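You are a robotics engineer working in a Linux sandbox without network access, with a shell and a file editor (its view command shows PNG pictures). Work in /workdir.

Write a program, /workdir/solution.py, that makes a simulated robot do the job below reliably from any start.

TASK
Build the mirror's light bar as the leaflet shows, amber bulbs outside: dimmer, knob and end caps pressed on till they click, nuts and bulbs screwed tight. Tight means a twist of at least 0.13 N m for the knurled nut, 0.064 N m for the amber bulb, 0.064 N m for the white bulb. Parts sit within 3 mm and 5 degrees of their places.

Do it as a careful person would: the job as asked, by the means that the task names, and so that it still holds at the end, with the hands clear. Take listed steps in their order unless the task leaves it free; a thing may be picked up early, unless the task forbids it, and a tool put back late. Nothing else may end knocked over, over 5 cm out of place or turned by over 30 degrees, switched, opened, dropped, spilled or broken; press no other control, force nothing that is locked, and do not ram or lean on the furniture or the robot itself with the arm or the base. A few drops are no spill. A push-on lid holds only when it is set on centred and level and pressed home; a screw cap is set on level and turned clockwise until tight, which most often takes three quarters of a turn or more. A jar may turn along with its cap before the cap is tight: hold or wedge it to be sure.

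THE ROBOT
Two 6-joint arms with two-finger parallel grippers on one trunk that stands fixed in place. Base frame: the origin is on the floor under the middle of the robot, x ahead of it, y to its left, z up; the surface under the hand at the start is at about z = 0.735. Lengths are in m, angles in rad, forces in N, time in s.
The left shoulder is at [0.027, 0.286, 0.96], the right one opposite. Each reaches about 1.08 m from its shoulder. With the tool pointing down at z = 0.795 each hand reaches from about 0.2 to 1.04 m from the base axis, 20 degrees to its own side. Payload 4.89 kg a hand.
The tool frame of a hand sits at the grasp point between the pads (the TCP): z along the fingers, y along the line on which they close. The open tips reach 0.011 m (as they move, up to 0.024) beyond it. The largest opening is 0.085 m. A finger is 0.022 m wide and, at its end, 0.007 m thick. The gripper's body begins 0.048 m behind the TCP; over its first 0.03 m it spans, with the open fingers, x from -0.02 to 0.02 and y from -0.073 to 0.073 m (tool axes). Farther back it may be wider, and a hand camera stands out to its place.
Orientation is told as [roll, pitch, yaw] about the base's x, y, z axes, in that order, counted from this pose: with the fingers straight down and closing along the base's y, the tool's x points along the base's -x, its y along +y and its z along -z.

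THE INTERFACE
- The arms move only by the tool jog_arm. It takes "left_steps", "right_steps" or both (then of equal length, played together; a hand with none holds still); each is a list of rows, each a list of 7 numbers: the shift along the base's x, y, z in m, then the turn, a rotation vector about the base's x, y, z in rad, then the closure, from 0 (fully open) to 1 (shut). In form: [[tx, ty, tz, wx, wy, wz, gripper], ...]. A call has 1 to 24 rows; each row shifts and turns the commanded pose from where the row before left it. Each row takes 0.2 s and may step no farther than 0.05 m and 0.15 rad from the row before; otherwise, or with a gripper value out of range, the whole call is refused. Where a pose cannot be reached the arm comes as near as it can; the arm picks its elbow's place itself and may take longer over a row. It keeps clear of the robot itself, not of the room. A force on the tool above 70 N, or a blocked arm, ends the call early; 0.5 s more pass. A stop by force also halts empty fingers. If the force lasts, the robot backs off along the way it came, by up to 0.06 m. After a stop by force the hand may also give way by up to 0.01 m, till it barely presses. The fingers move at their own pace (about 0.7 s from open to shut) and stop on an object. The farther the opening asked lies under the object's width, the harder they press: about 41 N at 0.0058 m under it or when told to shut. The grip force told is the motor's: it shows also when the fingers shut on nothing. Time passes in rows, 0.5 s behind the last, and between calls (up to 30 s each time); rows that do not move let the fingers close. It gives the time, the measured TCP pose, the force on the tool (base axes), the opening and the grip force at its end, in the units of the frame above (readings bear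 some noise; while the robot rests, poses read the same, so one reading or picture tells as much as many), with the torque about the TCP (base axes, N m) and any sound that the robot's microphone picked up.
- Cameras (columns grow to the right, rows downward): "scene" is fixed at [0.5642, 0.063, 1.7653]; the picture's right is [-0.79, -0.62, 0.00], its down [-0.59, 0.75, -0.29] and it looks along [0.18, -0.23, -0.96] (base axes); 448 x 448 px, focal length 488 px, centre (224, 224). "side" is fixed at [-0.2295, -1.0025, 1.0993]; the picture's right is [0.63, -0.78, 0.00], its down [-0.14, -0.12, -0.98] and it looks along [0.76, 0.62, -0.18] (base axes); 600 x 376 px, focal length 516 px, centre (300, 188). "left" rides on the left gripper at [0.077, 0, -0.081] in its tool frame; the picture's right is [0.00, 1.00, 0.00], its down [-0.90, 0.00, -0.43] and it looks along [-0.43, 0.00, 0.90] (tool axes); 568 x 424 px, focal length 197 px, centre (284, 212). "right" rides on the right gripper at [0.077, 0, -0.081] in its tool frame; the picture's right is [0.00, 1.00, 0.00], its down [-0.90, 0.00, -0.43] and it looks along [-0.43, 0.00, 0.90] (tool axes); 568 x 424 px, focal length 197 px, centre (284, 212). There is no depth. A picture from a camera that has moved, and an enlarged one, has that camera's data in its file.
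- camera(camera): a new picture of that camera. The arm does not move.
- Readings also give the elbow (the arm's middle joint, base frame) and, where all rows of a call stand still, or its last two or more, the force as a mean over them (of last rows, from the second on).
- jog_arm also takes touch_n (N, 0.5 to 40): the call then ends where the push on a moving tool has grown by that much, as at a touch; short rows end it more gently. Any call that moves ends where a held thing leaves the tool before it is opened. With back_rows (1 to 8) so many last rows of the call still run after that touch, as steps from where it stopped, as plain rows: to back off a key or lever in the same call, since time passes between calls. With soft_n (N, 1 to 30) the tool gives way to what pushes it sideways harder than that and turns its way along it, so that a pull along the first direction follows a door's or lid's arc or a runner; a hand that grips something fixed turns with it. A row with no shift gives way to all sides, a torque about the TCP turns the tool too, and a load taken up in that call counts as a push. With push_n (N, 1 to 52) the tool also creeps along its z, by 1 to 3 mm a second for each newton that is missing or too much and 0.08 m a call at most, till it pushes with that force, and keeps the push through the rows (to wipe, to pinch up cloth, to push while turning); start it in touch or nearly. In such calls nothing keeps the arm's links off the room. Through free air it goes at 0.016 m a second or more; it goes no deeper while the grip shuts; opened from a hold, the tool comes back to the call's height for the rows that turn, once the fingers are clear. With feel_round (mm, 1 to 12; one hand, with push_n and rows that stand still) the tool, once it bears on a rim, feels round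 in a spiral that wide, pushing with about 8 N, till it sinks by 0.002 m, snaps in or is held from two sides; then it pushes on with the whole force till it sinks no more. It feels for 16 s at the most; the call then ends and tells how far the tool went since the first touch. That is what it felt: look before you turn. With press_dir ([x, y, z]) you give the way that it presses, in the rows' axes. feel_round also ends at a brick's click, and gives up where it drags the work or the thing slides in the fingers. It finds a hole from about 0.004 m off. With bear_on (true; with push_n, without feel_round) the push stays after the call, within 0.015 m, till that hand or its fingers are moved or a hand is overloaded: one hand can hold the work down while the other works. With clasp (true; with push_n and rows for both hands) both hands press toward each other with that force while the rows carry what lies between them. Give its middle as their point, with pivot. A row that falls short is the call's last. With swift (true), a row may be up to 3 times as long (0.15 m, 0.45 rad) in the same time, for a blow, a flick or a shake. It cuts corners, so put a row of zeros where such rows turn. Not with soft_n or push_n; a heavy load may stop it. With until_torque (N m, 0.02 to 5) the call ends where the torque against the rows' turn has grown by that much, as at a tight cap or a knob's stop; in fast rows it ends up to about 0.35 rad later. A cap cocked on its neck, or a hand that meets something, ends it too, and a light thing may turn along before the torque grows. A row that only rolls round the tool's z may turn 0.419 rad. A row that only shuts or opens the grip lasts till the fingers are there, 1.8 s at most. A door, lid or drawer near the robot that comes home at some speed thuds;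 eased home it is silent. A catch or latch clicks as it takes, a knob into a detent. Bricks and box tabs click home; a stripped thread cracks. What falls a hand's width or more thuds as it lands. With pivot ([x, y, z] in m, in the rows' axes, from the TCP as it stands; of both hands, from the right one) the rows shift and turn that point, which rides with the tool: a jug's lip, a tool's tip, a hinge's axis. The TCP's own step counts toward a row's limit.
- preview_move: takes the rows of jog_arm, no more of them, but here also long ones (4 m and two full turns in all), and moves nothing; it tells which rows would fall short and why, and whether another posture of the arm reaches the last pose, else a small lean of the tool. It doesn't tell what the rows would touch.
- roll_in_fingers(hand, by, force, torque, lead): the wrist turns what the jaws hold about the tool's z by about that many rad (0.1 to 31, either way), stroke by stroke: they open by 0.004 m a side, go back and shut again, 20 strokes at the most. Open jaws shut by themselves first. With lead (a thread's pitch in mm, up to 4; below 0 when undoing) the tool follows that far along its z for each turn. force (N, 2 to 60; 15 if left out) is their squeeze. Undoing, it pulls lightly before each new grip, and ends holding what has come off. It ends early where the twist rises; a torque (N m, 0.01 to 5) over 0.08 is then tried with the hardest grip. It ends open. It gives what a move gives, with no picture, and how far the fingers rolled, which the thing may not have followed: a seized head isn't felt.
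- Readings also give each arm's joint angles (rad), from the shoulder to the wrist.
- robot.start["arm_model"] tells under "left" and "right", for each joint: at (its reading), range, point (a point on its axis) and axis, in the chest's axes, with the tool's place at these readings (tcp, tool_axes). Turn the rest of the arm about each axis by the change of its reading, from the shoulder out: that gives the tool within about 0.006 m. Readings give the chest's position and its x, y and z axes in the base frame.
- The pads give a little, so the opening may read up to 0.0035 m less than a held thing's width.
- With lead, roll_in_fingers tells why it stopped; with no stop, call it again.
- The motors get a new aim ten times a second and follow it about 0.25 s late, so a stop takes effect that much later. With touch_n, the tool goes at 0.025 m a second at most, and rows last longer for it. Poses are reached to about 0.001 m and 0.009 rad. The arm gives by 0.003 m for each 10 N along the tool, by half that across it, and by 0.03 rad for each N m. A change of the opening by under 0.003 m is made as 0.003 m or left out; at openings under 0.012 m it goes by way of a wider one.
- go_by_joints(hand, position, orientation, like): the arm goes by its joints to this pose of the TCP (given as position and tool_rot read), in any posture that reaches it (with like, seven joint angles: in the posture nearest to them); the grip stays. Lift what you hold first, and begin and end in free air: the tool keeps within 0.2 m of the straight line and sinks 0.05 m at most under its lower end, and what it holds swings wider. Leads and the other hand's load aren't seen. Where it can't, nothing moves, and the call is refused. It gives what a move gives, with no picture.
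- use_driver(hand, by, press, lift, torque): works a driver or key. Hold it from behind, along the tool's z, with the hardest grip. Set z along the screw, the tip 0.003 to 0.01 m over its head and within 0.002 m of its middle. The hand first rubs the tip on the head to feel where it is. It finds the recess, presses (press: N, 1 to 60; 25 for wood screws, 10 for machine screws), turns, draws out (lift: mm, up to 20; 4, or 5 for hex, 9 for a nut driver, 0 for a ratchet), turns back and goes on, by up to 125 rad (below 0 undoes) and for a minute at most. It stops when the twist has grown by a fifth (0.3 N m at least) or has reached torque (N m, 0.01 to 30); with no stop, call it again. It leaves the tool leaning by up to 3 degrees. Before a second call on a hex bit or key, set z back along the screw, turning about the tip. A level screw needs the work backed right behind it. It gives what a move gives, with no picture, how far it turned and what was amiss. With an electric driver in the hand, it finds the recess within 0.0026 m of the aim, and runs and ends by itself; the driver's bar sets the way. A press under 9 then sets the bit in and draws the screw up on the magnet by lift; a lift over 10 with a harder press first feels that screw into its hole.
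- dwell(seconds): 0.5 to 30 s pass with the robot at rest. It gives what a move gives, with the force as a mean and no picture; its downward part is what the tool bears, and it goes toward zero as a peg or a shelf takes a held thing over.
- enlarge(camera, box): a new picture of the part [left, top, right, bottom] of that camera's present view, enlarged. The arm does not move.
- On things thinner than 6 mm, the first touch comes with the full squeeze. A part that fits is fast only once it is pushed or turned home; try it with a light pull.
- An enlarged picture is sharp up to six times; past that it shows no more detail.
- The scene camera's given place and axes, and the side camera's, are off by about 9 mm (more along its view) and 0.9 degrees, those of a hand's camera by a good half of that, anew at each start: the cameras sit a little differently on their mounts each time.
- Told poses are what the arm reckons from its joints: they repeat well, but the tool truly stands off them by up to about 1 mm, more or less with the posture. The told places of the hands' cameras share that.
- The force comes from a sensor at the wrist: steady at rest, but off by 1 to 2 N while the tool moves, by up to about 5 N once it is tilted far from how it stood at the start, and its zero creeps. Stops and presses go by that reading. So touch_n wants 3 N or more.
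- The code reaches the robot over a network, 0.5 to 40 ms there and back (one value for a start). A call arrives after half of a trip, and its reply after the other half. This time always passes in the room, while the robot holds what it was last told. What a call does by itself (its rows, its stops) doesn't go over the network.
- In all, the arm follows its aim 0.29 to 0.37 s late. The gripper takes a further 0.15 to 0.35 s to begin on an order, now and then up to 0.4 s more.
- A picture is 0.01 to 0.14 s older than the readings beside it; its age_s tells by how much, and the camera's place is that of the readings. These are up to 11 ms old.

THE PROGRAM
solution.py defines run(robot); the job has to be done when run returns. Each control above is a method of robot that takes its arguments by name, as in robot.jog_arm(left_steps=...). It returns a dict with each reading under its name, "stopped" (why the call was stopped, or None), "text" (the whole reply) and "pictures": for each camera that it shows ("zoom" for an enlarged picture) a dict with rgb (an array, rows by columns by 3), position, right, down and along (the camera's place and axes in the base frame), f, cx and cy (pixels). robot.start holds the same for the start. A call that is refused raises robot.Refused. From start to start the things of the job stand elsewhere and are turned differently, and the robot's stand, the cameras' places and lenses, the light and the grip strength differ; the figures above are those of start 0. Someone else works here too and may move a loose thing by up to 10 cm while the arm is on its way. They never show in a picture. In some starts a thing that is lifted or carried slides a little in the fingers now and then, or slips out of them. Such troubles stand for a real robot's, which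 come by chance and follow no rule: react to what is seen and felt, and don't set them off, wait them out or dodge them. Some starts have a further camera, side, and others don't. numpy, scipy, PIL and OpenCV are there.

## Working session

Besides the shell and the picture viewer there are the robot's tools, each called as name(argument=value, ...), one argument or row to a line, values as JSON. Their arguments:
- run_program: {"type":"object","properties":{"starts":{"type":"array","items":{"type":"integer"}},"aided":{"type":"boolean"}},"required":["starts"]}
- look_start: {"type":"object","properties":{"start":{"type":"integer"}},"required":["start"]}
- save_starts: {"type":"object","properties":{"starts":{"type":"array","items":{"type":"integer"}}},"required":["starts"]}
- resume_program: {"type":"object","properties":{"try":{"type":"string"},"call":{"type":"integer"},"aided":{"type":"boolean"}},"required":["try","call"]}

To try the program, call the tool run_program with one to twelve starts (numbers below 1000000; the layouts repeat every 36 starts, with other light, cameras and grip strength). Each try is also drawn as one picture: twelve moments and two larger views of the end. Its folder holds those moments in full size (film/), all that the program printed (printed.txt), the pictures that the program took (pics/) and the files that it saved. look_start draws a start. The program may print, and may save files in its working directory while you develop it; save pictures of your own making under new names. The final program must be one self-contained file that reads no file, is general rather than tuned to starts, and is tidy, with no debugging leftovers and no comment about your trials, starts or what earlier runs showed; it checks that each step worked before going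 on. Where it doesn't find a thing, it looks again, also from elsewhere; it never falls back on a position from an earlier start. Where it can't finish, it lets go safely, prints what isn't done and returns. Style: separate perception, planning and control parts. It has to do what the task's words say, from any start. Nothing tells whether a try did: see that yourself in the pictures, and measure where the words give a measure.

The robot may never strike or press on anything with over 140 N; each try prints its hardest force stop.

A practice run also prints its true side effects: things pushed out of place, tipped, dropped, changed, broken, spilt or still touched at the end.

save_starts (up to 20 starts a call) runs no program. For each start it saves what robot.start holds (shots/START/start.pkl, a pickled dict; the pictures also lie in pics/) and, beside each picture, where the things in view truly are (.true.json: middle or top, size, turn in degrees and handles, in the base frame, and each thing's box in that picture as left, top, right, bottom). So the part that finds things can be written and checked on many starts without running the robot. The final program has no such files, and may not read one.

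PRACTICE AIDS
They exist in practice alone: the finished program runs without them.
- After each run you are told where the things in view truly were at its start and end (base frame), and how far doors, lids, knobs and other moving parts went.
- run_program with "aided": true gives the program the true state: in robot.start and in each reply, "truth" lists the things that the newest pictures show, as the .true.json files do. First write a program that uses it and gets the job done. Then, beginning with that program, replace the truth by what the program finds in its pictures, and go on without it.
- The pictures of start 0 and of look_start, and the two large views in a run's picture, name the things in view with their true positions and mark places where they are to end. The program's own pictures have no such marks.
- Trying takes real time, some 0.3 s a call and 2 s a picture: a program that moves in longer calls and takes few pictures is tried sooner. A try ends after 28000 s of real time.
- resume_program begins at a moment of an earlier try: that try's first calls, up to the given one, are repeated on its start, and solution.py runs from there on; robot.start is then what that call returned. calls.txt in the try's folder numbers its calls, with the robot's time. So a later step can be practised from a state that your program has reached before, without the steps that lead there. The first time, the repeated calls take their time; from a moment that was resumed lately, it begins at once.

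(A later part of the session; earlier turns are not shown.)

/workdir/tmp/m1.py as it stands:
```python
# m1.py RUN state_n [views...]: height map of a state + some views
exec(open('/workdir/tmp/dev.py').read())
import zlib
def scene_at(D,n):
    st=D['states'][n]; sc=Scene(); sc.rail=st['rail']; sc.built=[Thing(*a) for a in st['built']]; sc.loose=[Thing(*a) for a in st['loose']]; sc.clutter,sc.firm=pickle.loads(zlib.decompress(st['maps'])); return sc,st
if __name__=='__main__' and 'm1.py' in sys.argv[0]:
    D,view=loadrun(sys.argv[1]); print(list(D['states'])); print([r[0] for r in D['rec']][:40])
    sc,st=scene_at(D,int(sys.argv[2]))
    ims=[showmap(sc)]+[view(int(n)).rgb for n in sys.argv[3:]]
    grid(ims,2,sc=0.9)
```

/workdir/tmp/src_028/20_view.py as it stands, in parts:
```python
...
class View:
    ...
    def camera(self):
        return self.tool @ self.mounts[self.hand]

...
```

```bash
cd /workdir && cat src/80_fitter.py src/90_main.py; cat tmp/trace.py; cat tmp/sum.sh tmp/lg.sh
```

```text
class Fitter:
    """Carries out the planned moves."""

    def __init__(self, hands, scene, lookout):
        self.hands, self.scene, self.lookout = hands, scene, lookout
        self.arms = {name: hand.arm for name, hand in hands.items()}

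    def carry_out(self, move):
        """Gives whether the move filled its seat. It is left undone if a closer look calls for another plan."""
        hand, thing = self.hands[move.hand], move.thing
        planned = thing.pose
        hand.set_opening(move.opening)
        self.lookout.confirm(hand, thing, planned @ move.grasp)
        turned = np.linalg.norm(turn_vector(thing.pose @ inverse(planned)))
        if gap(planned, thing.pose) > 0.003 or turned > 0.15 or not hand.arm.reaches(move.approach):
            return False
        self.reach_for(hand, move, self.lookout.space())
        if move.pulled:
            self.pull(hand, move)
            return False
        hand.grip(move)
        self.scene.loose.remove(thing)
        if move.seat:
            self.fit(hand, move)
        else:
            hand.rise(HOVER)
            self.set_down(hand, move.goal)
        return bool(move.seat)

    def reach_for(self, hand, move, space):
        """Bring the open fingers down around a part."""
        tool = move.thing.pose @ move.grasp
        hand.travel(move.approach, space)
        if hand.feel_to(tool) and gap(hand.tool, tool) > 0.002:
            raise Setback(f"something keeps the fingers from the {move.thing.kind}")

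    def pull(self, hand, move):
        stop = hand.line(move.goal @ move.grasp, 0.005, touch_n=20)
        hand.rise(0.025)
        move.thing.pose = shifted(move.goal, -0.01 * unit((move.goal - move.thing.pose)[:3, 3]))  # the fingers' play in the holes
        if stop:
            raise Setback(f"the {move.thing.kind} is stuck on the bench")

    def set_down(self, hand, goal):
        move, tool = hand.move, goal @ inverse(hand.held)
        hand.travel(shifted(tool, HOVER * UP), self.lookout.space())
        self.lookout.follow_held(hand, hand.look())
        tool = goal @ inverse(hand.held)
        hand.line(shifted(tool, 0.015 * UP))
        hand.feel_to(shifted(tool, -0.004 * UP))
        if hand.tool[2, 3] - tool[2, 3] > 0.007:
            raise Setback(f"the place for the {move.thing.kind} is taken")
        self.scene.loose.append(replace(move.thing, pose=goal))
        hand.release(move.width + 0.007)
        hand.rise(HOVER)

    def fit(self, hand, move):
        """Bring the gripped part home on its seat, let go, and check it."""
        seat, fitting = move.seat, move.seat.fitting
        on_rail = inverse(self.scene.rail) @ move.goal
        hand.link.clicked = False
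        if seat.carries(self.scene.rail, move.thing):
            hand.push(fitting.force)
        elif not any(self.insert(hand, seat, on_rail) for _ in range(3)):
            raise Setback(f"{seat} does not go on")
        if fitting.clicks:
            self.press_home(hand, Thing(seat.kind, self.scene.rail @ on_rail))
        if fitting.lead:
            hand = self.screw(hand, seat)
        hand.release(max(move.width + 0.007, hand.asked))
        hand.rise(HOVER)
        self.lookout.check_seat(hand, seat, on_rail)

    def insert(self, hand, seat, on_rail):
        """Lift the held part, sight its seat and lower it onto that. Gives whether the seat has caught it."""
        fitting, link = seat.fitting, hand.link
        clear = COVER_HEIGHT if seat.kind == "cap" else fitting.entry
        aside = 0.002 * outward(self.scene.rail, seat) * (seat.kind == "cap")  # clear of the cover's end

        def tool_at(height):
            """The tool's pose when the part is so many mm above its seat."""
            return shifted(self.scene.rail @ on_rail @ inverse(hand.held), height * MM * UP)

        def caught():
            return link.clicked or hand.tool[2, 3] < tool_at(fitting.caught)[2, 3]

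        hand.rise(HOVER)
        self.lookout.sight_seat(hand, seat, tool_at(clear + 12))
        hand.travel(shifted(tool_at(clear + 12), aside), self.lookout.space())
        self.lookout.follow_held(hand, hand.look())
        hand.line(shifted(tool_at(clear + 5), aside))
        if seat.kind == "cap":
            hand.feel_to(shifted(tool_at(fitting.entry + 6), aside))
            hand.line(tool_at(fitting.entry + 4))
        link.clicked = False
        hand.feel_to(tool_at(fitting.thread - 3))
        for search in ({}, {"feel_round": 3 if fitting.clicks else 5}, {}):
            if not caught():
                hand.push(fitting.force, **search)
        return caught()

    def press_home(self, hand, part):
        """Press a part till it clicks: by the grip or, if that is too weak, with the finger tips on its top."""
        for force in (12, 26):
            if not hand.link.clicked:
                hand.push(force)
        hand.release(hand.move.width + 0.007)
        if hand.link.clicked:
            return
        opening, top = 0.014, apply(part.pose, part.shape.solids[0].points)[:, 2].max()
        tool = pose(np.r_[hand.tool[:2, 3], top + finger_reach(opening)], hand.tool[:3, :3])
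        hand.line(shifted(tool, 0.014 * UP))
        hand.set_opening(opening)
        if not hand.feel_to(shifted(tool, -0.004 * UP)):
            raise Setback(f"the {part.kind} is not felt on its seat")
        hand.push(42)
        hand.rise(0.01)

    def screw(self, hand, seat):
        """Screw a part tight, with a new grip if the hand is not on its axis. Gives the hand that did it."""
        tool, part = hand.tool, Thing(seat.kind, shifted(self.scene.rail @ seat.pose, seat.fitting.thread * MM * UP))
        if angle_between(tool[:3, 2], -UP) > 2 * DEG or np.hypot(*hand.held[:2, 3]) > 0.0015:
            hand.release(hand.move.width + 0.007)
            hand.rise(HOVER)
            move = screwing_grip(self.arms, self.lookout.space(), part)
            space = Space(self.scene.heights(added=[part]))
            if move.hand != hand.name:
                hand.park(space)
            hand = self.hands[move.hand]
            hand.set_opening(move.opening)
            self.reach_for(hand, move, space)
            hand.grip(move)
        hand.screw(seat.fitting)
        return hand

    def clear_hands(self):
        """Put down what a hand still holds, and take both hands out of the way."""
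        for hand in self.hands.values():
            if hand.move:
                hand.rise(HOVER)
                self.put_away(hand)
            elif hand.tool[2, 3] < TABLE + 0.16:
                hand.release(hand.opening + 0.01)
                hand.rise(HOVER)

    def put_away(self, hand):
        move = replace(hand.move, grasp=inverse(hand.held))
        planner = Planner(self.arms, self.scene, move.thing)
        spots = planner.spots(hand.tool[:2, 3])
        for up in (next_ups(move.thing)[-1], next_ups(move.thing)[0]):
            for found in planner.to_bench([move], up, spots):
                return self.set_down(hand, found.goal)
        raise Setback(f"there is no place to put down the {move.thing.kind}")


# ======================================================================================================================
# THE JOB
# ======================================================================================================================

MOST_SETBACKS = 8
MOST_MOVES = 30


class Job:
    def __init__(self, robot):
        link = Link(robot)
        self.hands, self.scene = {name: Hand(link, name) for name in HANDS}, Scene()
        self.lookout = Lookout(self.hands, self.scene)
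        self.fitter = Fitter(self.hands, self.scene, self.lookout)
        self.open_seats = [seat for step in LEAFLET for seat in step]
        self.in_doubt = True

    def advance(self, seats, setbacks):
        """Make one move toward filling some seats."""
        if self.in_doubt:
            self.fitter.clear_hands()
            self.lookout.survey([seat.kind for seat in self.open_seats], seats)
        self.in_doubt = True
        move = next_move(self.fitter.arms, self.scene, seats, setbacks)
        if move is None:
            raise Setback(f"no way is found to bring {seats[0]}")
        if self.fitter.carry_out(move):
            self.open_seats.remove(move.seat)
        self.in_doubt = False

    def do_step(self, step):
        """Fill the seats of one of the leaflet's steps. Gives whether that worked."""
        setbacks = 0
        for _ in range(MOST_MOVES):
            seats = [seat for seat in step if seat in self.open_seats]
            if not seats or setbacks > MOST_SETBACKS:
                break
            try:
                self.advance(seats, setbacks)
            except Setback as setback:
                print(f"Setback: {setback}.")
                setbacks += 1
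        return not any(seat in self.open_seats for seat in step)

    def finish(self):
        try:
            self.fitter.clear_hands()
            for hand in self.hands.values():
                hand.park(self.lookout.space())
        except Setback as setback:
            print(f"Setback: {setback}.")


def run(robot):
    job = Job(robot)
    all(job.do_step(step) for step in LEAFLET)
    job.finish()
    print("Not done: " + ", ".join(map(str, job.open_seats)) + "." if job.open_seats else "The light bar is built.")


import pickle, time
np.set_printoptions(precision=2,suppress=True,linewidth=170)
LOG=open('log.txt','w'); T0=time.time(); NC=[0]; REC=[]; JOB=[None]
def log(*a): print(f'[{NC[0]}]',*a,file=LOG,flush=True)
def _wrap(cls,name,before=None,after=None):
    f=getattr(cls,name) if not isinstance(cls,dict) else cls[name]
    def g(*a,**k):
        if before: before(*a,**k)
        r=f(*a,**k)
        if after: after(r,*a,**k)
        return r
    if isinstance(cls,dict): cls[name]=g
    else: setattr(cls,name,g)
def d6(A,B): return np.r_[(A[:3,3]-B[:3,3])/MM,turn_vector(A@inverse(B))/DEG].round(1)
def _mv(r,link,control,**k):
    NC[0]+=1; rep=link.reply; h=k.get('hand') or ('left' if 'left_steps' in k else 'right')
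    opt={a:b for a,b in k.items() if 'steps' not in a and a not in('hand','press_dir')}
    if r or opt or rep.get('heard'):
        log('   ',h[0],opt,'z',round((rep[h+'_position'][2]-TABLE)/MM,1),'F',np.round(rep[h+'_wrist_force'],1),'op',rep[h+'_opening'],rep.get('heard') or '',(r or '').replace('the force on the tool changed by as much as was asked','TOUCH').split('): ')[-1].split(';')[0],*[f'{a}={b}' for a,b in rep.items() if not a.startswith(('left','right','chest')) and a not in('t','text','stopped','pictures','heard','truth')])
_wrap(Link,'move',after=_mv)
def _lk(v,hand,*a,**k):
    NC[0]+=1; v.n=NC[0]; REC.append((v.n,v.hand,v.tool,v.opening,v.f,v.centre+.5))
_wrap(Hand,'look',after=_lk)
G=globals(); EV=[]
def _fh(r,view,kind,held):
    log('  held',kind,'fit',np.r_[r[1].x[:3]/MM,r[1].x[3:]/DEG].round(1),f'sup {r[1].support:.2f} n {r[1].count}','spread',np.r_[r[1].spread[:3]/MM,r[1].spread[3:]/DEG].round(1)); EV.append(('held',view.n,kind,held))
_wrap(G,'fit_held',after=_fh)
LASTFIT=[None]
_wrap(G,'fit_on_bench',after=lambda r,*a,**k: LASTFIT.__setitem__(0,r[1]))
def _fr(r,lo,views,screens=()):
    f=LASTFIT[0]; log('  rail',r,(f.x[:3]/MM).round(1),round(f.x[5]/DEG,2),f'sup {f.support:.2f} n {f.count}',(f.spread[:2]/MM).round(2)); EV.append(('rail',views[-1].n,lo.scene.rail,[(t.kind,t.pose) for t in lo.scene.built]))
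_wrap(Lookout,'follow_rail',after=_fr)
INS=[False]
def _rp(r,views,guess,*a,**k):
    if len(views)==1: log('  part',guess.kind,d6(r.pose,guess.pose),f'merit {r.merit:.2f} sup {LASTFIT[0] and LASTFIT[0].support:.2f}'); EV.append(('part',views[0].n,guess.kind,guess.pose,r.pose))
_wrap(G,'refit_around',after=_rp)
_wrap(G,'find_on_axis',after=lambda r,views,kind,place,*a: log('  seated?',d6(r.pose,place),f'{r.merit:.2f}'))
def _co(f,m):
    tl=lambda T:f'{angle_between(T[:3,2],-UP)/DEG:.0f}'
    log(f'MOVE {time.time()-T0:.0f}s {m.thing.kind} {m.hand} at {m.thing.middle[:2].round(3).tolist()} tilt {tl(m.thing.pose@m.grasp)},{tl(m.goal@m.grasp)} cost {m.cost:.1f} ->',m.seat or ('pull' if m.pulled else m.goal[:2,3].round(3).tolist()))
_wrap(Fitter,'carry_out',before=_co)
_wrap(Hand,'grip',before=lambda h,m: log('  grip err',d6(h.tool,m.thing.pose@m.grasp)),after=lambda r,h,m: log('  opening',round((h.opening-m.width)/MM,1),'force',h.reading('grasp_force')))
def _ft(r,h,goal): log('    feel err',d6(h.tool,goal))
_wrap(Hand,'feel_to',after=_ft)
_wrap(Hand,'push',after=lambda r,h,*a,**k: log('    eased z',round((h.tool[2,3]-TABLE)/MM,1),h.reading('wrist_force').round(1)))
_wrap(Fitter,'insert',after=lambda r,f,h,seat,goal: log('  inserted',r,d6(h.tool@h.held,f.scene.rail@goal)))
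_wrap(G,'find_stray',after=lambda r,v,k,*a: log('  STRAY',k,r and (r.middle.round(4).tolist(),r.pose[:3,2].round(2).tolist(),round(float(r.merit),2))))

def _sv(r,lo,wanted,seats):
    sc=lo.scene; log(f'SURVEY {time.time()-T0:.0f}s',sc.rail[:2,3].round(4).tolist(),round(heading(sc.rail[:,0])/DEG,1),len(wanted),len(sc.loose)-1,' '.join(f'{t.kind[:3]}:{t.merit:.2f}' for t in sc.loose))
_wrap(Lookout,'survey',after=_sv)
def _dump():
    j=JOB[0]; pickle.dump(dict(rec=REC,ev=EV,mounts=j.hands['left'].link.mounts,states=STATES),open('D.pkl','wb'))
STATES={}
def _adv(j,seats,setbacks):
    sc=j.scene; JOB[0]=j
    if not any(h.move for h in j.hands.values()):
        STATES[NC[0]]=dict(rail=sc.rail,built=[(t.kind,t.pose) for t in sc.built],loose=[(t.kind,t.pose,t.merit,t.evidence) for t in sc.loose],maps=MAPS(sc),open=[(s.kind,s.x) for s in j.open_seats],asked={n:h.asked for n,h in j.hands.items()},doubt=j.in_doubt)
    _dump()
import zlib
_MC={}
def MAPS(sc):
    if id(sc.firm) not in _MC: _MC[id(sc.firm)]=(sc.firm,zlib.compress(pickle.dumps((sc.clutter,sc.firm))))
    return _MC[id(sc.firm)][1]
_wrap(Job,'advance',before=_adv)
_S=Setback.__init__
def _si(self,*a): _S(self,*a); log('SETBACK',*a)
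Setback.__init__=_si
_run=run
def run(robot):
    if RESUME:
        st=pickle.loads(zlib.decompress(bytes.fromhex(RESUME))); robot.start.setdefault('arm_model',st['start']['arm_model']); robot.start.setdefault('chest position',st['start']['chest position']); NC[0]=st['n']
        def init(r,j,robot):
            sc=j.scene; sc.rail=st['rail']; sc.built=[Thing(*a) for a in st['built']]; sc.loose=[Thing(*a) for a in st['loose']]; sc.clutter,sc.firm=pickle.loads(zlib.decompress(st['maps']))
            j.open_seats=[s for s in j.open_seats if (s.kind,s.x) in st['open']]; j.in_doubt=st['doubt']; j.lookout.calibrated=True
            for n,h in j.hands.items(): h.asked=st['asked'][n]
            h.link.mounts.update(st['mounts'])
        _wrap(Job,'__init__',after=init)
    try: _run(robot)
    finally:
        if JOB[0]: _dump()
        log(f'END {time.time()-T0:.0f}s')
#!/bin/bash
# anomalies only
for d in /workdir/runs/$1_start*; do n=$(basename $d); echo "== $n"; /workdir/tmp/lg.sh $n | grep -E "SETBACK|SURVEY|END|inserted False|feel_round|pop|thud|crack|rail False|STRAY|push_n.: 42|{} " | cut -c1-${2:-130}; done
#!/bin/bash
# lg.sh run [from] [to]
sed -e "s/{'touch_n': 4.0}/t/" -e "s/{'by'.*}/roll/" -e 's/  */ /g' -e 's/-0\. /0 /g' -e 's/\[ /[/g' /workdir/runs/$1/log.txt | awk -F'[][]' -v a=${2:-0} -v b=${3:-99999} '$2>=a && $2<=b' | cut -c1-190
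```

```bash
cd /workdir && tmp/lg.sh 028_start28 500 560; cat tmp/h4.py; cat tmp/d2.py; cat tmp/xlib.py | head -80; cat tmp/ed.py
```

```text
[502] rail True [0. -0.3 1.1] -0.0 sup 0.85 n 3320 [0.04 0.06]
[502] seated? [0.3 -0.1 -0.3 0. 0.1 0. ] 0.07
[502] SURVEY 1012s [0.7427, -0.2032] 89.0 1 1 rac:0.67 amb:0.80
[502] MOVE 1014s amber bulb left at [0.814, 0.154] tilt 0,0 cost 0.0 -> the amber bulb at +142 mm
[506] part amber bulb [0.2 0.8 0.2 0. 0. -1.8] merit 0.72 sup 1.00
[508] l t z 72.5 F [-1.9 -0.2 0.2] op 0.058 
[508] feel err [0.5 0.5 -0.9 0.4 0.2 0. ]
[508] grip err [0.5 0.5 -0.9 0.4 0.2 0. ]
[509] opening 0.0 force 19.2
[512] held amber bulb fit [0.5 0.8 0.2 -0.3 0.9 0.5] sup 0.79 n 110 spread [0.4 0.1 0.3 0.6 0.7 3.7]
[512] rail True [0.6 0.6 -0.1] 0.02 sup 0.94 n 123 [0.54 0.11]
[514] held amber bulb fit [0.8 0.2 -0.5 0. -0.7 -0.2] sup 0.86 n 125 spread [0.3 0.1 0.3 0.6 0.7 3.5]
[516] l t z 126.7 F [-2.4 -0.4 1.4] op 0.044 TOUCH stopped in row 5 (left hand)=the force on the tool changed by as much as was asked; the commanded pose now lies on the row's line, as far a
[516] feel err [0.1 0.4 4.5 -0.3 -0.1 -0.2]
[516] inserted True [0.1 0.3 9.9 -0.3 -0.1 -0.2]
[517] l roll z 120.6 F [-2.4 -0.6 0.8] op 0.0648 fingers rolled=17.628 strokes=7
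[518] l roll z 121.1 F [-2.4 -0.1 0.7] op 0.0648 the twist at the wrist rose to the torque asked for fingers rolled=1.152 strokes=3
[521] rail True [-32. 1.8 0 ] -13.05 sup 0.96 n 161 [0.4 0.18]
[521] seated? [0 0.5 0.6 0. 0 0 ] 1.00
[523] END 1095s
import re,glob
for f in sorted(glob.glob('/workdir/runs/02[5-9]*/log.txt')):
    out=[];st=None
    for l in open(f):
        if 'MOVE' in l: kind=l.split('s ',1)[1][:3]; rolled=[]
        if "'by'" in l: rolled.append(re.search(r'rolled=(\S+)',l).group(1)[:4]+'/'+re.search(r'strokes=(\S+)',l).group(1)); st=1
        m=re.search(r'rail (\w+) \[.*?\] (\S+) sup (\S+)',l)
        if m and st: out.append(f"{kind[0]}{'+'.join(rolled[-2:])}:{m.group(2)}{'' if float(m.group(3))>0.6 else '!!'}"); st=None
    print(f.split('/')[-2].replace('_start','_'),' '.join(out))
# d2.py RUN... : redo the first survey's part finding, compare with what the run had
exec(open('/workdir/tmp/m1.py').read())
cv2.setNumThreads(1)
def job(run):
    D,view=loadrun(run); n=min(k for k in D['states'] if k>0); b=int(re.search(r'\[(\d+)\] SURVEY',open(f'/workdir/runs/{run}/log.txt').read()).group(1))
    views=[view(r[0]) for r in D['rec'] if r[0]<=b]; sc,st=scene_at(D,n)
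    known=sc.assembly[:1]+[t for t in sc.loose if t.kind in('rack','cover')]; t0=time.time()
    found=find_parts(views,[s.kind for step in LEAFLET for s in step if s.kind!='cover'],known); out=[]
    for t in found:
        o=min((o for o in sc.loose if o.kind==t.kind),key=lambda o:np.linalg.norm(o.middle-t.middle)); d=np.linalg.norm(o.middle-t.middle)
        if d>0.0012 or t.merit<0.6: out.append(f'{t.kind[:3]} {t.middle.round(3).tolist()} {t.merit:.2f} (was {o.merit:.2f} d {d/MM:.1f})')
    return f'{run} {len(found)} {time.time()-t0:.0f}s '+'; '.join(out)
import multiprocessing as mp
for r in mp.Pool(2).imap(job,sys.argv[1:]): print(r,flush=True)

import pickle
np.set_printoptions(precision=4,suppress=True,linewidth=170)
class X:
    def __init__(s,robot,start=None):
        s.r=robot; s.st=robot.start; s.g={h:0.0 for h in HANDS}; s.D=[]
        s.A={h:Arm(START0 if 'arm_model' not in robot.start else robot.start,h) for h in HANDS}
        for h in HANDS:
            s.g[h]=float(np.clip(1-s.st[h+'_opening']/0.0852,0,1))
            if s.st[h+'_grasp_force']>5: s.g[h]=min(1,s.g[h]+0.08)
    def tool(s,h): return pose(s.st[h+'_position'],Rotation.from_euler('xyz',s.st[h+'_tool_rot']).as_matrix()@np.diag([-1.,1,-1]))
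    def say(s,tag,h='right'):
        t=s.st; txt=[l for l in t['text'].split('\n') if not l.startswith(("left_","right_","chest","t:","right joints","left joints"))]
        print(tag,np.array(t[h+'_position']),'F',np.round(t[h+'_wrist_force'],1),'T',np.round(t[h+'_torque'],3),'op',t[h+'_opening'],'gf',t[h+'_grasp_force'],' | '.join(txt)[:400])
    def rows(s,h,rows,**k):
        for i in range(0,len(rows),24):
            s.st=s.r.jog_arm(**{h+'_steps':[[float(v) for v in r] for r in rows[i:i+24]]},**k)
            if s.st['stopped']: break
    def go(s,h,T):
        q=s.A[h].solve(T)
        if np.isnan(q[0]): print('unreach',h,T[:3,3]); raise SystemExit
        path=[s.tool(h)]+s.A[h].sweep(np.delete(s.st[h+'_joint angles'],2),q)
        s.rows(h,[[*(b[:3,3]-a[:3,3]),*turn_vector(b@inverse(a)),s.g[h]] for a,b in zip(path,path[1:])]+[[0]*6+[s.g[h]]])
        if s.st['stopped']: s.say('go stopped',h)
        s.line(h,T)
    def line(s,h,T,step=0.02,**k):
        a=s.tool(h); d=T[:3,3]-a[:3,3]; w=turn_vector(T@inverse(a))
        n=int(max(np.linalg.norm(d)/step,np.linalg.norm(w)/0.1))+1
        s.rows(h,[[*(d/n),*(w/n),s.g[h]]]*n+([] if 'touch_n' in k else [[0]*6+[s.g[h]]]),**k)
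    def by(s,h,d,step=0.02,**k): s.line(h,shifted(s.tool(h),np.array(d,float)),step,**k)
    def grip(s,h,w):
        s.g[h]=float(np.clip(1-w/0.0852,0,1)); s.rows(h,[[0]*6+[s.g[h]]]*2)
    def still(s,h,n,**k): s.rows(h,[[0]*6+[s.g[h]]]*n,**k)
    def pic(s,tag,h,box=(95,0,473,282)):
        p=s.r.enlarge(camera=h,box=list(box))['pictures']['zoom']; s.D.append((tag,h,s.tool(h),s.st[h+'_opening'],p)); pickle.dump(s.D,open('D.pkl','wb'))
def toolR(z,y):
    z=unit(z); y=unit(y-(y@z)*z); return np.c_[np.cross(y,z),y,z]
RAIL=flat((0.80507,-0.25936),-89.958*DEG+np.pi,0.0003)
def onrail(x,y,z): return apply(RAIL,np.array([x,y,z])*MM)
START0={'arm_model': {'left': {'at': [0.23859, 0.2248, 0.0, 1.51512, 1.73992, 1.57045, 0.23859], 'range': [[-2.96706, 2.96706], [-1.65806, 1.95477], [0.0, 0.0], [0.03491, 2.86234], [-1.15192, 4.76475], [-2.96706, 2.96706], [-3.05433, 3.05433]], 'point': [[0.06, 0.42, 0.0], [0.0274, 0.2859, 0.0], [0.0274, 0.2859, 0.0], [0.1504, 0.3908, 0.4143], [0.5259, 0.2995, 0.3483], [0.4958, 0.1761, 0.3483], [0.593, 0.1524, 0.2483]], 'axis': [[0.0, 0.0, -1.0], [0.2363, 0.9717, 0.0], [0.0, 0.0, 0.0], [0.2363, 0.9717, 0.0], [-0.2363, -0.9717, 0.0], [0.9717, -0.2363, -0.0001], [0.0001, 0.0003, 1.0]], 'slides': [False, False, False, False, False, False, False], 'tcp': [0.593, 0.1524, 0.1062], 'tool_axes': [[-1.0, 0.0, 0.0001], [0.0, 1.0, -0.0003], [-0.0001, -0.0003, -1.0]]}, 'right': {'at': [-0.11432, 0.13142, 0.0, 1.59925, 1.73049, 1.57097, -0.11484], 'range': [[-2.96706, 2.96706], [-1.65806, 1.95477], [0.0, 0.0], [0.03491, 2.86234], [-1.15192, 4.76475], [-2.96706, 2.96706], [-3.05433, 3.05433]], 'point': [[0.06, -0.42, 0.0], [0.0757, -0.2829, 0.0], [0.0757, -0.2829, 0.0], [0.1161, -0.4194, 0.4213], [0.5006, -0.4635, 0.359], [0.5151, -0.3374, 0.359], [0.6144, -0.3488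, 0.259]], 'axis': [[0.0, 0.0, 1.0], [0.1141, 0.9935, 0.0], [0.0, 0.0, 0.0], [0.1141, 0.9935, 0.0], [-0.1141, -0.9935, 0.0], [-0.9935, 0.1141, 0.0], [-0.0001, -0.0001, -1.0]], 'slides': [False, False, False, False, False, False, False], 'tcp': [0.6144, -0.3488, 0.1169], 'tool_axes': [[-1.0, -0.0006, 0.0001], [-0.0006, 1.0, -0.0001], [-0.0001, -0.0001, -1.0]]}}, 'chest position': [-0.0001, 0.0001, 0.9601]}
M0={'right':CAMERA_ON_TOOL@nudge(np.array([2.1,3.6,7.3,4.7,4.3,3.9])*1e-3)}
def refit(x,h,guess,tag='rail'):
    x.still(h,2); x.pic(tag,h); d=x.D[-1]; v=View(d[4],h,d[2],d[3],M0)
    sh=SHAPES['rail']; only=Shape([Solid(s.points,0) for s in sh.solids[1:5]],[]); only.bores=[Bore(only.solids[i],b.rims) for i,b in enumerate(sh.bores)]
    P,fit=fit_on_bench([v],only,guess,(4,2,1.2,1),(0.003,0.003,0.0003,1e-5,1e-5,0.02))
    print('rail',P[:3,3],round(heading(P[:,0])/DEG,2),round(fit.support,2),fit.count); return P
def pick(x,h,xy,z,yaw,w,pre=0.016):
    G=pose((xy[0],xy[1],z),tool_axes(yaw)); x.grip(h,min(w+pre,0.0852)); x.go(h,shifted(G,UP*0.09)); x.still(h,2); x.pic('hover',h)
    x.line(h,G); x.grip(h,w-0.008); x.say('grip'); x.pic('grip',h); x.by(h,(0,0,0.9-z)); return G
def sub(f,a,b):
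    f='/workdir/src/'+f; s=open(f).read(); assert s.count(a)==1,(f,s.count(a),a); open(f,'w').write(s.replace(a,b))
def rep(f,start,end,b):
    """replace from start marker up to (not including) end marker"""
    f='/workdir/src/'+f; s=open(f).read(); assert s.count(start)==1,(f,s.count(start),start); i=s.index(start); j=s.index(end,i+1) if end else len(s); open(f,'w').write(s[:i]+b+s[j:])
```

```bash
cd /workdir && python3 tmp/h4.py; ls runs/028_start28; sed -n 512,522p runs/028_start28/calls.txt | cut -c1-400; cat tmp/m1.py
```

```text
025_0 n15.7/6+5.04/4:-0.18 n15.7/6+4.15/4:0.05 w18.3/7+0.31/2:-0.0 w18.3/7+0.31/2:-0.04 a18.1/7+0.48/2:0.42 a18.5/7+0.01/2:0.7
025_15 n15.7/6+5.04/4:-0.21 n15.7/6+3.15/4:0.14
025_16 n15.7/6+2.44/3:-0.14 n15.7/6+4.17/4:-0.15 a18.6/7+0.0/2:-0.55 a18.3/7+0.31/2:0.14 w17.9/7+0.66/2:0.19 w18.1/7+0.48/2:-0.35
025_5 n15.7/6+2.26/3:-0.54 n15.7/6+3.56/4:-0.15
026_10 n15.7/6+4.24/4:-0.21 n15.7/6+3.17/4:-0.06 a18.6/7+0.01/2:-0.28 w18.1/7+0.34/2:0.08 w18.1/7+0.34/2:0.58 a18.3/7+0.17/2:0.02
026_15 n15.7/6+5.04/4:-0.03 n15.7/6+2.44/3:-0.04 a17.9/7+0.66/2:-0.02 a18.3/7+0.31/2:0.16 w18.1/7+0.48/2:-0.19 w18.3/7+0.31/2:-0.03
026_21 n15.7/6+2.44/3:-0.03 n15.7/6+5.49/4:0.07 a18.6/7+0.0/2:0.09 w18.1/7+0.48/2:-0.03 a18.3/7+0.29/2:-0.21 w18.1/7+0.48/2:-0.07
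026_5 n15.7/6+2.26/3:-0.82 n15.7/6+5.60/4:-0.25 w18.3/7+0.17/2:-0.06 w18.3/7+0.17/2:0.2 a18.1/7+0.52/2:0.01 a18.5/7+0.15/2:0.1
027_17 n15.7/6+4.27/4:-0.23 n15.7/6+5.16/4:-0.17 w17.2/7+1.46/3:-0.44!! a18.1/7+0.52/2:-0.21 w18.3/7+0.17/2:-0.24 a18.5/7+0.01/2:0.02
027_18 n15.7/6+5.60/4:-0.04 n15.7/6+5.60/4:-0.18 a18.6/7+0.01/2:-0.01 w17.8/7+0.69/2:0.21 w18.1/7+0.34/2:-0.01 a18.3/7+0.17/2:0.01
027_19 n15.7/6+5.04/4:-0.25 n15.7/6+2.30/3:0.39 a17.9/7+0.64/2:-0.27 a18.3/7+0.29/2:0.09 w17.9/7+0.66/2:0.53 w18.1/7+0.48/2:-0.27
027_20 n15.7/6+3.15/4:0.16 n15.7/6+5.06/4:-0.34 a17.1/6+1.39/3:-0.8!! w18.3/7+0.31/2:-0.1 w17.9/7+0.66/2:0.19 a18.5/7+0.14/2:-0.59
027_22 n15.7/6+2.44/3:0.26 n15.7/6+4.62/4:0.2 a18.6/7+0.01/2:-0.26 w17.9/7+0.68/2:-0.08 w18.1/7+0.50/2:-0.14 a18.3/7+0.31/2:0.28
027_23 n15.7/6+3.17/4:-0.27 n15.7/6+5.60/4:-0.01 a17.9/7+0.52/2:-0.31 a18.3/7+0.34/2:-0.05 w18.1/7+0.34/2:-0.17 w17.9/7+0.52/2:0.63
028_24 n15.7/6+3.49/4:-0.11 n15.7/6+4.60/4:0.09 a17.2/7+1.37/3:-6.31 a17.9/7+0.66/2:-0.11 w17.9/7+0.66/2:-0.16 w18.1/7+0.48/2:0.16
028_25 n15.7/6+2.44/3:-0.2 n15.7/6+5.51/4:-0.39 a17.6/8:0.11 w17.9/7+0.66/2:0.12 a18.1/7+0.48/2:-0.28 w17.9/7+0.66/2:-0.07
028_26 n15.7/6+2.49/3:0.24 n15.7/6+2.39/3:-0.03 a18.1/7+0.50/2:0.07 w18.3/7+0.15/2:-0.17 w18.1/7+0.50/2:0.3 a18.5/7+0.33/2:0.24
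028_27 n15.7/6+2.40/3:0.16 n15.7/6+2.40/3:0.07
028_28 n15.7/6+5.51/4:0.03 n15.7/6+3.15/4:0.09 w18.3/7+0.31/2:-0.17 w18.1/7+0.48/2:0.22 a18.5/7+0.14/2:0.24 a17.6/7+1.15/3:-13.05
028_29 n15.7/6+5.51/4:-0.23 n15.7/6+2.44/3:-0.38 w18.1/7+0.48/2:0.03 a18.6/7+0.0/2:-0.1 w17.1/6+1.39/3:-7.93 a18.3/7+0.31/2:0.1
D.pkl
calls.txt
film
film.png
log.txt
pics
printed.txt
solution.py
512 1558.0 s enlarge
513 1559.9 s jog_arm
514 1559.9 s enlarge
515 1561.0 s jog_arm
516 1562.6 s jog_arm
517 1630.1 s roll_in_fingers
518 1654.9 s roll_in_fingers
519 1656.5 s jog_arm
520 1658.2 s jog_arm
521 1658.2 s enlarge
522 1664.6 s jog_arm
# m1.py RUN state_n [views...]: height map of a state + some views
exec(open('/workdir/tmp/dev.py').read())
import zlib
def scene_at(D,n):
    st=D['states'][n]; sc=Scene(); sc.rail=st['rail']; sc.built=[Thing(*a) for a in st['built']]; sc.loose=[Thing(*a) for a in st['loose']]; sc.clutter,sc.firm=pickle.loads(zlib.decompress(st['maps'])); return sc,st
if __name__=='__main__' and 'm1.py' in sys.argv[0]:
    D,view=loadrun(sys.argv[1]); print(list(D['states'])); print([r[0] for r in D['rec']][:40])
    sc,st=scene_at(D,int(sys.argv[2]))
    ims=[showmap(sc)]+[view(int(n)).rgb for n in sys.argv[3:]]
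    grid(ims,2,sc=0.9)
```

```bash
cd /workdir && grep -n -B9 -A4 "rolled=17.6" runs/028_start25/log.txt | cut -c1-220; grep -h -B3 "rolled=17.[12]" runs/02[78]*/log.txt | grep -E "inserted|rolled" | cut -c1-200;  grep -h -B1 "rolled=18.6" runs/02[78]*/log.txt | grep -E "inserted|rolled" | cut -c1-200; grep -E "roll_in" -B1 runs/028_start25/calls.txt | tail -22 | tr '\n' ';'
```

```text
300-[497]   rail True [-0.3 -0.5 -0.1] -0.21 sup 0.84 n 194 [0.15 0.22]
301-[499]   held amber bulb fit [ 0.3  0.1 -0.1  0.3 -0.3 -0.5] sup 0.72 n 101 spread [0.5 0.2 0.2 0.6 1.7 4.1]
302-[501]     l {'touch_n': 4.0} z 125.1 F [ 0.1 -0.5  0.9] op 0.0425  TOUCH stopped in row 5 (left hand)=the force on the tool changed by as much as was asked; the commanded pose now lies on the row's line, as far along
303-[501]     feel err [-0.1  0.   3.8 -0.4 -0.5 -0.1]
304-[501]   inserted True [-0.  -0.   9.3 -0.4 -0.5 -0.1]
305-[506]     l {'touch_n': 4.0} z 126.3 F [-0.1 -0.6  0.4] op 0.0583  
306-[506]     feel err [-0.2  0.4 -0.1 -0.  -0.   0.1]
307-[506]   grip err [-0.2  0.4 -0.1 -0.  -0.   0.1]
308-[507]   opening 0.5 force 41.6
309:[508]     l {'by': 25, 'force': 8, 'torque': 0.1, 'lead': 2.8} z 121.0 F [-0.1 -0.5  0. ] op 0.0648  the twist at the wrist rose to the torque asked for fingers rolled=17.68 strokes=8
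310-[511]   rail True [-1.  -0.9  0.1] 0.11 sup 0.83 n 143 [0.46 0.17]
311-[511]   seated? [0.6 0.2 0.2 0.  0.  0. ] 1.00
312-[511] MOVE 1043s white bulb left at [0.519, 0.313] tilt 37,37 cost 0.8 -> the white bulb at +48 mm
313-[514]   part white bulb [-0.7  0.4  0.   0.   0.  -0.4] merit 0.62 sup 0.83
[127]   inserted True [-0.   0.2  4.8 -0.2  0.   0.1]
[128]     r {'by': 25, 'force': 20, 'torque': 0.18, 'lead': 0.8} z 71.7 F [0.2 0.4 0.7] op 0.0282   fingers rolled=17.104 strokes=6
[410]   inserted True [ 0.7  0.2 10.9 -0.   0.   0.1]
[411]     r {'by': 25, 'force': 20, 'torque': 0.1, 'lead': 2.8} z 123.2 F [ 0.  -0.2 -0.1] op 0.0643   fingers rolled=17.279 strokes=7
[121]   inserted True [ 0.4 -0.1  3.9 -0.2  0.1  0.2]
[122]     r {'by': 25, 'force': 20, 'torque': 0.18, 'lead': 0.8} z 71.3 F [ 0.  -0.6  0.1] op 0.0289   fingers rolled=17.104 strokes=6
[140]   inserted True [ 0.6 -0.1  4.5  0.1  0.1 -0.3]
[141]     r {'by': 25, 'force': 20, 'torque': 0.18, 'lead': 0.8} z 72.3 F [-0.3 -1.1  1.1] op 0.0279   fingers rolled=17.104 strokes=6
[107]   inserted True [ 0.2 -0.2  4.3 -0.3  0.  -0.1]
[108]     r {'by': 25, 'force': 20, 'torque': 0.18, 'lead': 0.8} z 72.1 F [ 0.7 -0.2 -0.9] op 0.0288   fingers rolled=17.104 strokes=6
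[424]   inserted True [ 0.  -0.1  9.8  0.1  0.  -0.2]
[425]     l {'by': 25, 'force': 20, 'torque': 0.1, 'lead': 2.8} z 121.5 F [-0.9  0.5  0.2] op 0.0648   fingers rolled=17.104 strokes=6
[126]   inserted True [-0.1 -0.5  4.4  0.2  0.  -0.3]
[127]     r {'by': 25, 'force': 20, 'torque': 0.18, 'lead': 0.8} z 71.4 F [ 0.9 -0.2  0.4] op 0.0288   fingers rolled=17.104 strokes=6
[451]   inserted True [-0.2  0.  10.3 -0.  -0.  -0. ]
[452]     r {'by': 25, 'force': 8, 'torque': 0.1, 'lead': 2.8} z 120.7 F [0.4 0.2 0.3] op 0.0653   fingers rolled=17.279 strokes=7
[226]   inserted True [ 0.3  0.2  6.4 -0.1  0.  -0.2]
[227]     r {'by': 25, 'force': 20, 'torque': 0.18, 'lead': 0.8} z 76.6 F [ 0.7 -1.1 -0.3] op 0.0275   fingers rolled=17.104 strokes=6
[119]   inserted True [ 0.8 -0.4  7.5  0.   0.1  0.3]
[120]     r {'by': 25, 'force': 20, 'torque': 0.18, 'lead': 0.8} z 74.4 F [0.  0.3 0.3] op 0.0279   fingers rolled=17.104 strokes=6
[519]   inserted True [-0.6  0.5  9.6  0.3  0.1  0.1]
[520]     r {'by': 25, 'force': 8, 'torque': 0.1, 'lead': 2.8} z 121.7 F [-0.3 -0.8 -0.5] op 0.0647   fingers rolled=17.104 strokes=6
[513]     l {'by': 25, 'force': 20, 'torque': 0.1, 'lead': 2.8} z 119.2 F [-1.4 -0.2 -0.5] op 0.0644   fingers rolled=18.675 strokes=7
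[469]     l {'by': 25, 'force': 20, 'torque': 0.1, 'lead': 2.8} z 120.6 F [-0.3  0.4  0. ] op 0.0645   fingers rolled=18.675 strokes=7
[496]     l {'by': 25, 'force': 8, 'torque': 0.1, 'lead': 2.8} z 120.0 F [-0.1  0.   1. ] op 0.0647   fingers rolled=18.675 strokes=7
209 589.5 s roll_in_fingers;210 616.0 s roll_in_fingers;--;226 643.8 s jog_arm;227 706.3 s roll_in_fingers;228 770.9 s roll_in_fingers;229 808.9 s roll_in_fingers;--;507 1330.9 s jog_arm;508 1407.4 s roll_in_fingers;--;536 1469.7 s jog_arm;537 1537.7 s roll_in_fingers;538 1561.8 s roll_in_fingers;--;567 1626.5 s jog_arm;568 1694.8 s roll_in_fingers;569 1718.3 s roll_in_fingers;--;594 1774.4 s jog_arm;595 1841.1 s roll_in_fingers;596 1865.2 s roll_in_fingers;
```

```bash
cd /workdir && cat > solution.py <<'E'
import numpy as np
def run(robot):
    for k in range(5):
        r=robot.roll_in_fingers(hand="left",by=0.5,force=8,torque=0.1,lead=2.8)
        print(k,r['t'],r['stopped'],r.get('fingers rolled'),r.get('strokes'),r['left_position'],r['left_torque'],r.get('heard'))
        if k==0: print(r['text'][-600:])
E
```

```text
(no output)
```

resume_program(
  try="028_start25",
  call=508,
)

```text
start 25: the program ran to its end; ended at 1473 s after 5 calls; force stops 0; side effects: none; picture: runs/029_start25/film.png
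truly, at the start (base frame, m): lamp rail middle [0.725, -0.03, 0.77], turned -89.0 degrees; steel cover middle [0.814, -0.051, 0.748], turned -91.0 degrees; brass rosette middle [0.634, 0.071, 0.74], turned -33.0 degrees; lamp sleeve middle [0.687, -0.29, 0.746], turned 65.0 degrees; brass rosette middle [0.531, 0.079, 0.74], turned 63.0 degrees; lamp sleeve middle [0.859, -0.346, 0.746], turned -22.0 degrees; brass rosette middle [0.551, -0.046, 0.74], turned 110.0 degrees; lamp sleeve middle [1.003, -0.294, 0.746], turned 153.0 degrees; brass rosette middle [0.766, -0.335, 0.74], turned -36.0 degrees; lamp sleeve middle [0.633, -0.216, 0.746], turned -103.0 degrees; dimmer module middle [0.576, -0.149, 0.75], turned -61.0 degrees; knurled nut middle [0.637, -0.112, 0.743], turned 109.0 degrees; end cap middle [0.942, 0.234, 0.743], turned 149.0 degrees; knurled nut middle [0.629, -0.05, 0.743], turned 146.0 degrees; end cap middle [0.881, -0.231, 0.743], turned -18.0 degrees; dimmer knob middle [0.945, -0.293, 0.743], turned 1.0 degrees
truly, at the end (base frame, m): lamp rail middle [0.702, -0.028, 0.77], turned -100.0 degrees; steel cover middle [0.702, -0.028, 0.763], turned -100.0 degrees; brass rosette middle [0.709, 0.019, 0.781], turned 44.0 degrees; lamp sleeve middle [0.709, 0.019, 0.797], turned 128.0 degrees; brass rosette middle [0.726, 0.111, 0.781], turned -10.0 degrees; lamp sleeve middle [0.678, -0.169, 0.797], turned 31.0 degrees; brass rosette middle [0.694, -0.075, 0.781], turned -22.0 degrees; lamp sleeve middle [0.694, -0.075, 0.797], turned 97.0 degrees; brass rosette middle [0.678, -0.169, 0.781], turned 64.0 degrees; lamp sleeve middle [0.726, 0.111, 0.797], turned -172.0 degrees; dimmer module middle [0.702, -0.028, 0.77], turned -100.0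 degrees; knurled nut middle [0.686, -0.122, 0.784], turned 78.0 degrees; end cap middle [0.735, 0.166, 0.764], turned -100.0 degrees; knurled nut middle [0.718, 0.065, 0.784], turned 24.0 degrees; end cap middle [0.668, -0.223, 0.764], turned -100.0 degrees; dimmer knob middle [0.702, -0.028, 0.787], turned -42.0 degrees
0 1420.7 the twist at the wrist rose to the torque asked for 0.0 2 [0.7254, 0.1115, 0.8566] [-0.01, -0.01, -0.01] None
 1.354, 2.059, 1.583, -1.73]
left_elbow: [0.3249, 0.3442, 1.283]
right_position: [0.4206, -0.5696, 1.0801]
right_tool_rot: [-0.003, 0.001, 0.0]
right_wrist_force: [0.5, -0.5, -1.6]
right_mean force: [0.43, -0.49, -1.49]
right_torque: [0.07, 0.09, 0.01]
right_opening: 0.0419
right_grasp_force: 0.1
right_joint angles: [-0.74, -0.293, 0.0, 1.979, 1.688, 1.576, -0.742]
right_elbow: [-0.0262, -0.3322, 1.367]
chest position: [-0.0002, -0.0, 0.96]
chest axes: [[1.0, 0.0, 0.0], [0.0, 1.0, 0.0], [0.0, 0.0, 1.0]]
fingers rolled: 0.0
strokes: 2
stopped: the twist at the wrist rose to the torque asked for
1 1433.7 the twist at the wrist rose to the torque asked for 0.0 2 [0.7256, 0.1119, 0.8574] [0.09, -0.02, -0.01] None
2 1446.6 the twist at the wrist rose to the torque asked for 0.0 2 [0.7257, 0.1118, 0.8585] [0.03, -0.03, 0.0] None
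3 1459.6 the twist at the wrist rose to the torque asked for 0.0 2 [0.7254, 0.112, 0.8588] [-0.01, 0.03, -0.02] None
4 1472.9 the twist at the wrist rose to the torque asked for 0.0 2 [0.7255, 0.1122, 0.8595] [0.08, 0.03, 0.0] None
```

```bash
cd /workdir && cat > solution.py <<'E'
import numpy as np
def rail(robot):
    t=robot.camera(camera="scene").get("truth")
    for o in (t if isinstance(t,list) else t.get('things',[])):
        if 'rail' in str(o.get('name','')): return {k:v for k,v in o.items() if k in('turn','turn_deg','turned','middle') or 'turn' in k}
    return str(t)[:300]
def run(robot):
    print(rail(robot))
    for by,force,torque in [(25,8,.1),(25,8,.1),(.5,8,.1),(.5,8,.1),(25,4,.1),(25,4,.1),(25,20,.1),(25,20,.08),(25,8,.08),(25,8,.085),(25,8,.085),(25,8,.1)]:
        r=robot.roll_in_fingers(hand="left",by=by,force=force,torque=torque,lead=2.8)
        print(by,force,torque,r['t'],r['stopped'],r.get('fingers rolled'),r.get('strokes'),r['left_position'][2],r['left_tool_rot'][2],r.get('heard'),rail(robot))
E
```

```text
(no output)
```

resume_program(
  try="028_start25",
  call=508,
  aided=true,
)

```text
start 25: the program ran to its end; ended at 1577 s after 25 calls; force stops 0; side effects: none; picture: runs/030_start25/film.png
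truly, at the start (base frame, m): lamp rail middle [0.725, -0.03, 0.77], turned -89.0 degrees; steel cover middle [0.814, -0.051, 0.748], turned -91.0 degrees; brass rosette middle [0.634, 0.071, 0.74], turned -33.0 degrees; lamp sleeve middle [0.687, -0.29, 0.746], turned 65.0 degrees; brass rosette middle [0.531, 0.079, 0.74], turned 63.0 degrees; lamp sleeve middle [0.859, -0.346, 0.746], turned -22.0 degrees; brass rosette middle [0.551, -0.046, 0.74], turned 110.0 degrees; lamp sleeve middle [1.003, -0.294, 0.746], turned 153.0 degrees; brass rosette middle [0.766, -0.335, 0.74], turned -36.0 degrees; lamp sleeve middle [0.633, -0.216, 0.746], turned -103.0 degrees; dimmer module middle [0.576, -0.149, 0.75], turned -61.0 degrees; knurled nut middle [0.637, -0.112, 0.743], turned 109.0 degrees; end cap middle [0.942, 0.234, 0.743], turned 149.0 degrees; knurled nut middle [0.629, -0.05, 0.743], turned 146.0 degrees; end cap middle [0.881, -0.231, 0.743], turned -18.0 degrees; dimmer knob middle [0.945, -0.293, 0.743], turned 1.0 degrees
truly, at the end (base frame, m): lamp rail middle [0.621, 0.016, 0.77], turned -137.0 degrees; steel cover middle [0.621, 0.016, 0.763], turned -137.0 degrees; brass rosette middle [0.655, 0.049, 0.781], turned 7.0 degrees; lamp sleeve middle [0.656, 0.049, 0.797], turned 91.0 degrees; brass rosette middle [0.724, 0.113, 0.781], turned -47.0 degrees; lamp sleeve middle [0.518, -0.083, 0.797], turned -6.0 degrees; brass rosette middle [0.587, -0.018, 0.781], turned -58.0 degrees; lamp sleeve middle [0.587, -0.018, 0.797], turned 60.0 degrees; brass rosette middle [0.518, -0.083, 0.781], turned 28.0 degrees; lamp sleeve middle [0.724, 0.113, 0.797], turned 151.0 degrees; knurled nut middle [0.552, -0.05, 0.784], turned 41.0 degrees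; end cap middle [0.765, 0.151, 0.764], turned -137.0 degrees; knurled nut middle [0.69, 0.081, 0.784], turned -13.0 degrees; end cap middle [0.478, -0.12, 0.764], turned -137.0 degrees; dimmer knob middle [0.621, 0.015, 0.787], turned -79.0 degrees; amber bulb middle [0.725, 0.113, 0.827], turned 106.0 degrees
{}
25 8 0.1 1420.7 the twist at the wrist rose to the torque asked for 0.0 2 0.8566 -1.982 None {}
25 8 0.1 1433.7 the twist at the wrist rose to the torque asked for 0.0 2 0.8573 -2.014 None {}
0.5 8 0.1 1446.7 the twist at the wrist rose to the torque asked for 0.0 2 0.8583 -2.035 None {}
0.5 8 0.1 1460.0 the twist at the wrist rose to the torque asked for 0.0 2 0.8588 -2.065 None {}
25 4 0.1 1473.6 the twist at the wrist rose to the torque asked for 0.0 2 0.8595 -2.105 None {}
25 4 0.1 1486.9 the twist at the wrist rose to the torque asked for 0.0 2 0.8601 -2.146 None {}
25 20 0.1 1500.4 the twist at the wrist rose to the torque asked for 0.0 2 0.8606 -2.171 None {}
25 20 0.08 1513.9 the twist at the wrist rose to the torque asked for 0.0 2 0.8612 -2.183 None {}
25 8 0.08 1526.8 the twist at the wrist rose to the torque asked for 0.0 2 0.8617 -2.192 None {}
25 8 0.085 1540.5 the twist at the wrist rose to the torque asked for 0.017 2 0.8622 -2.346 None {}
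25 8 0.085 1553.7 the twist at the wrist rose to the torque asked for 0.087 2 0.8626 -2.463 None {}
25 8 0.1 1577.0 the twist at the wrist rose to the torque asked for 0.0 2 0.8632 0.513 None {}
```

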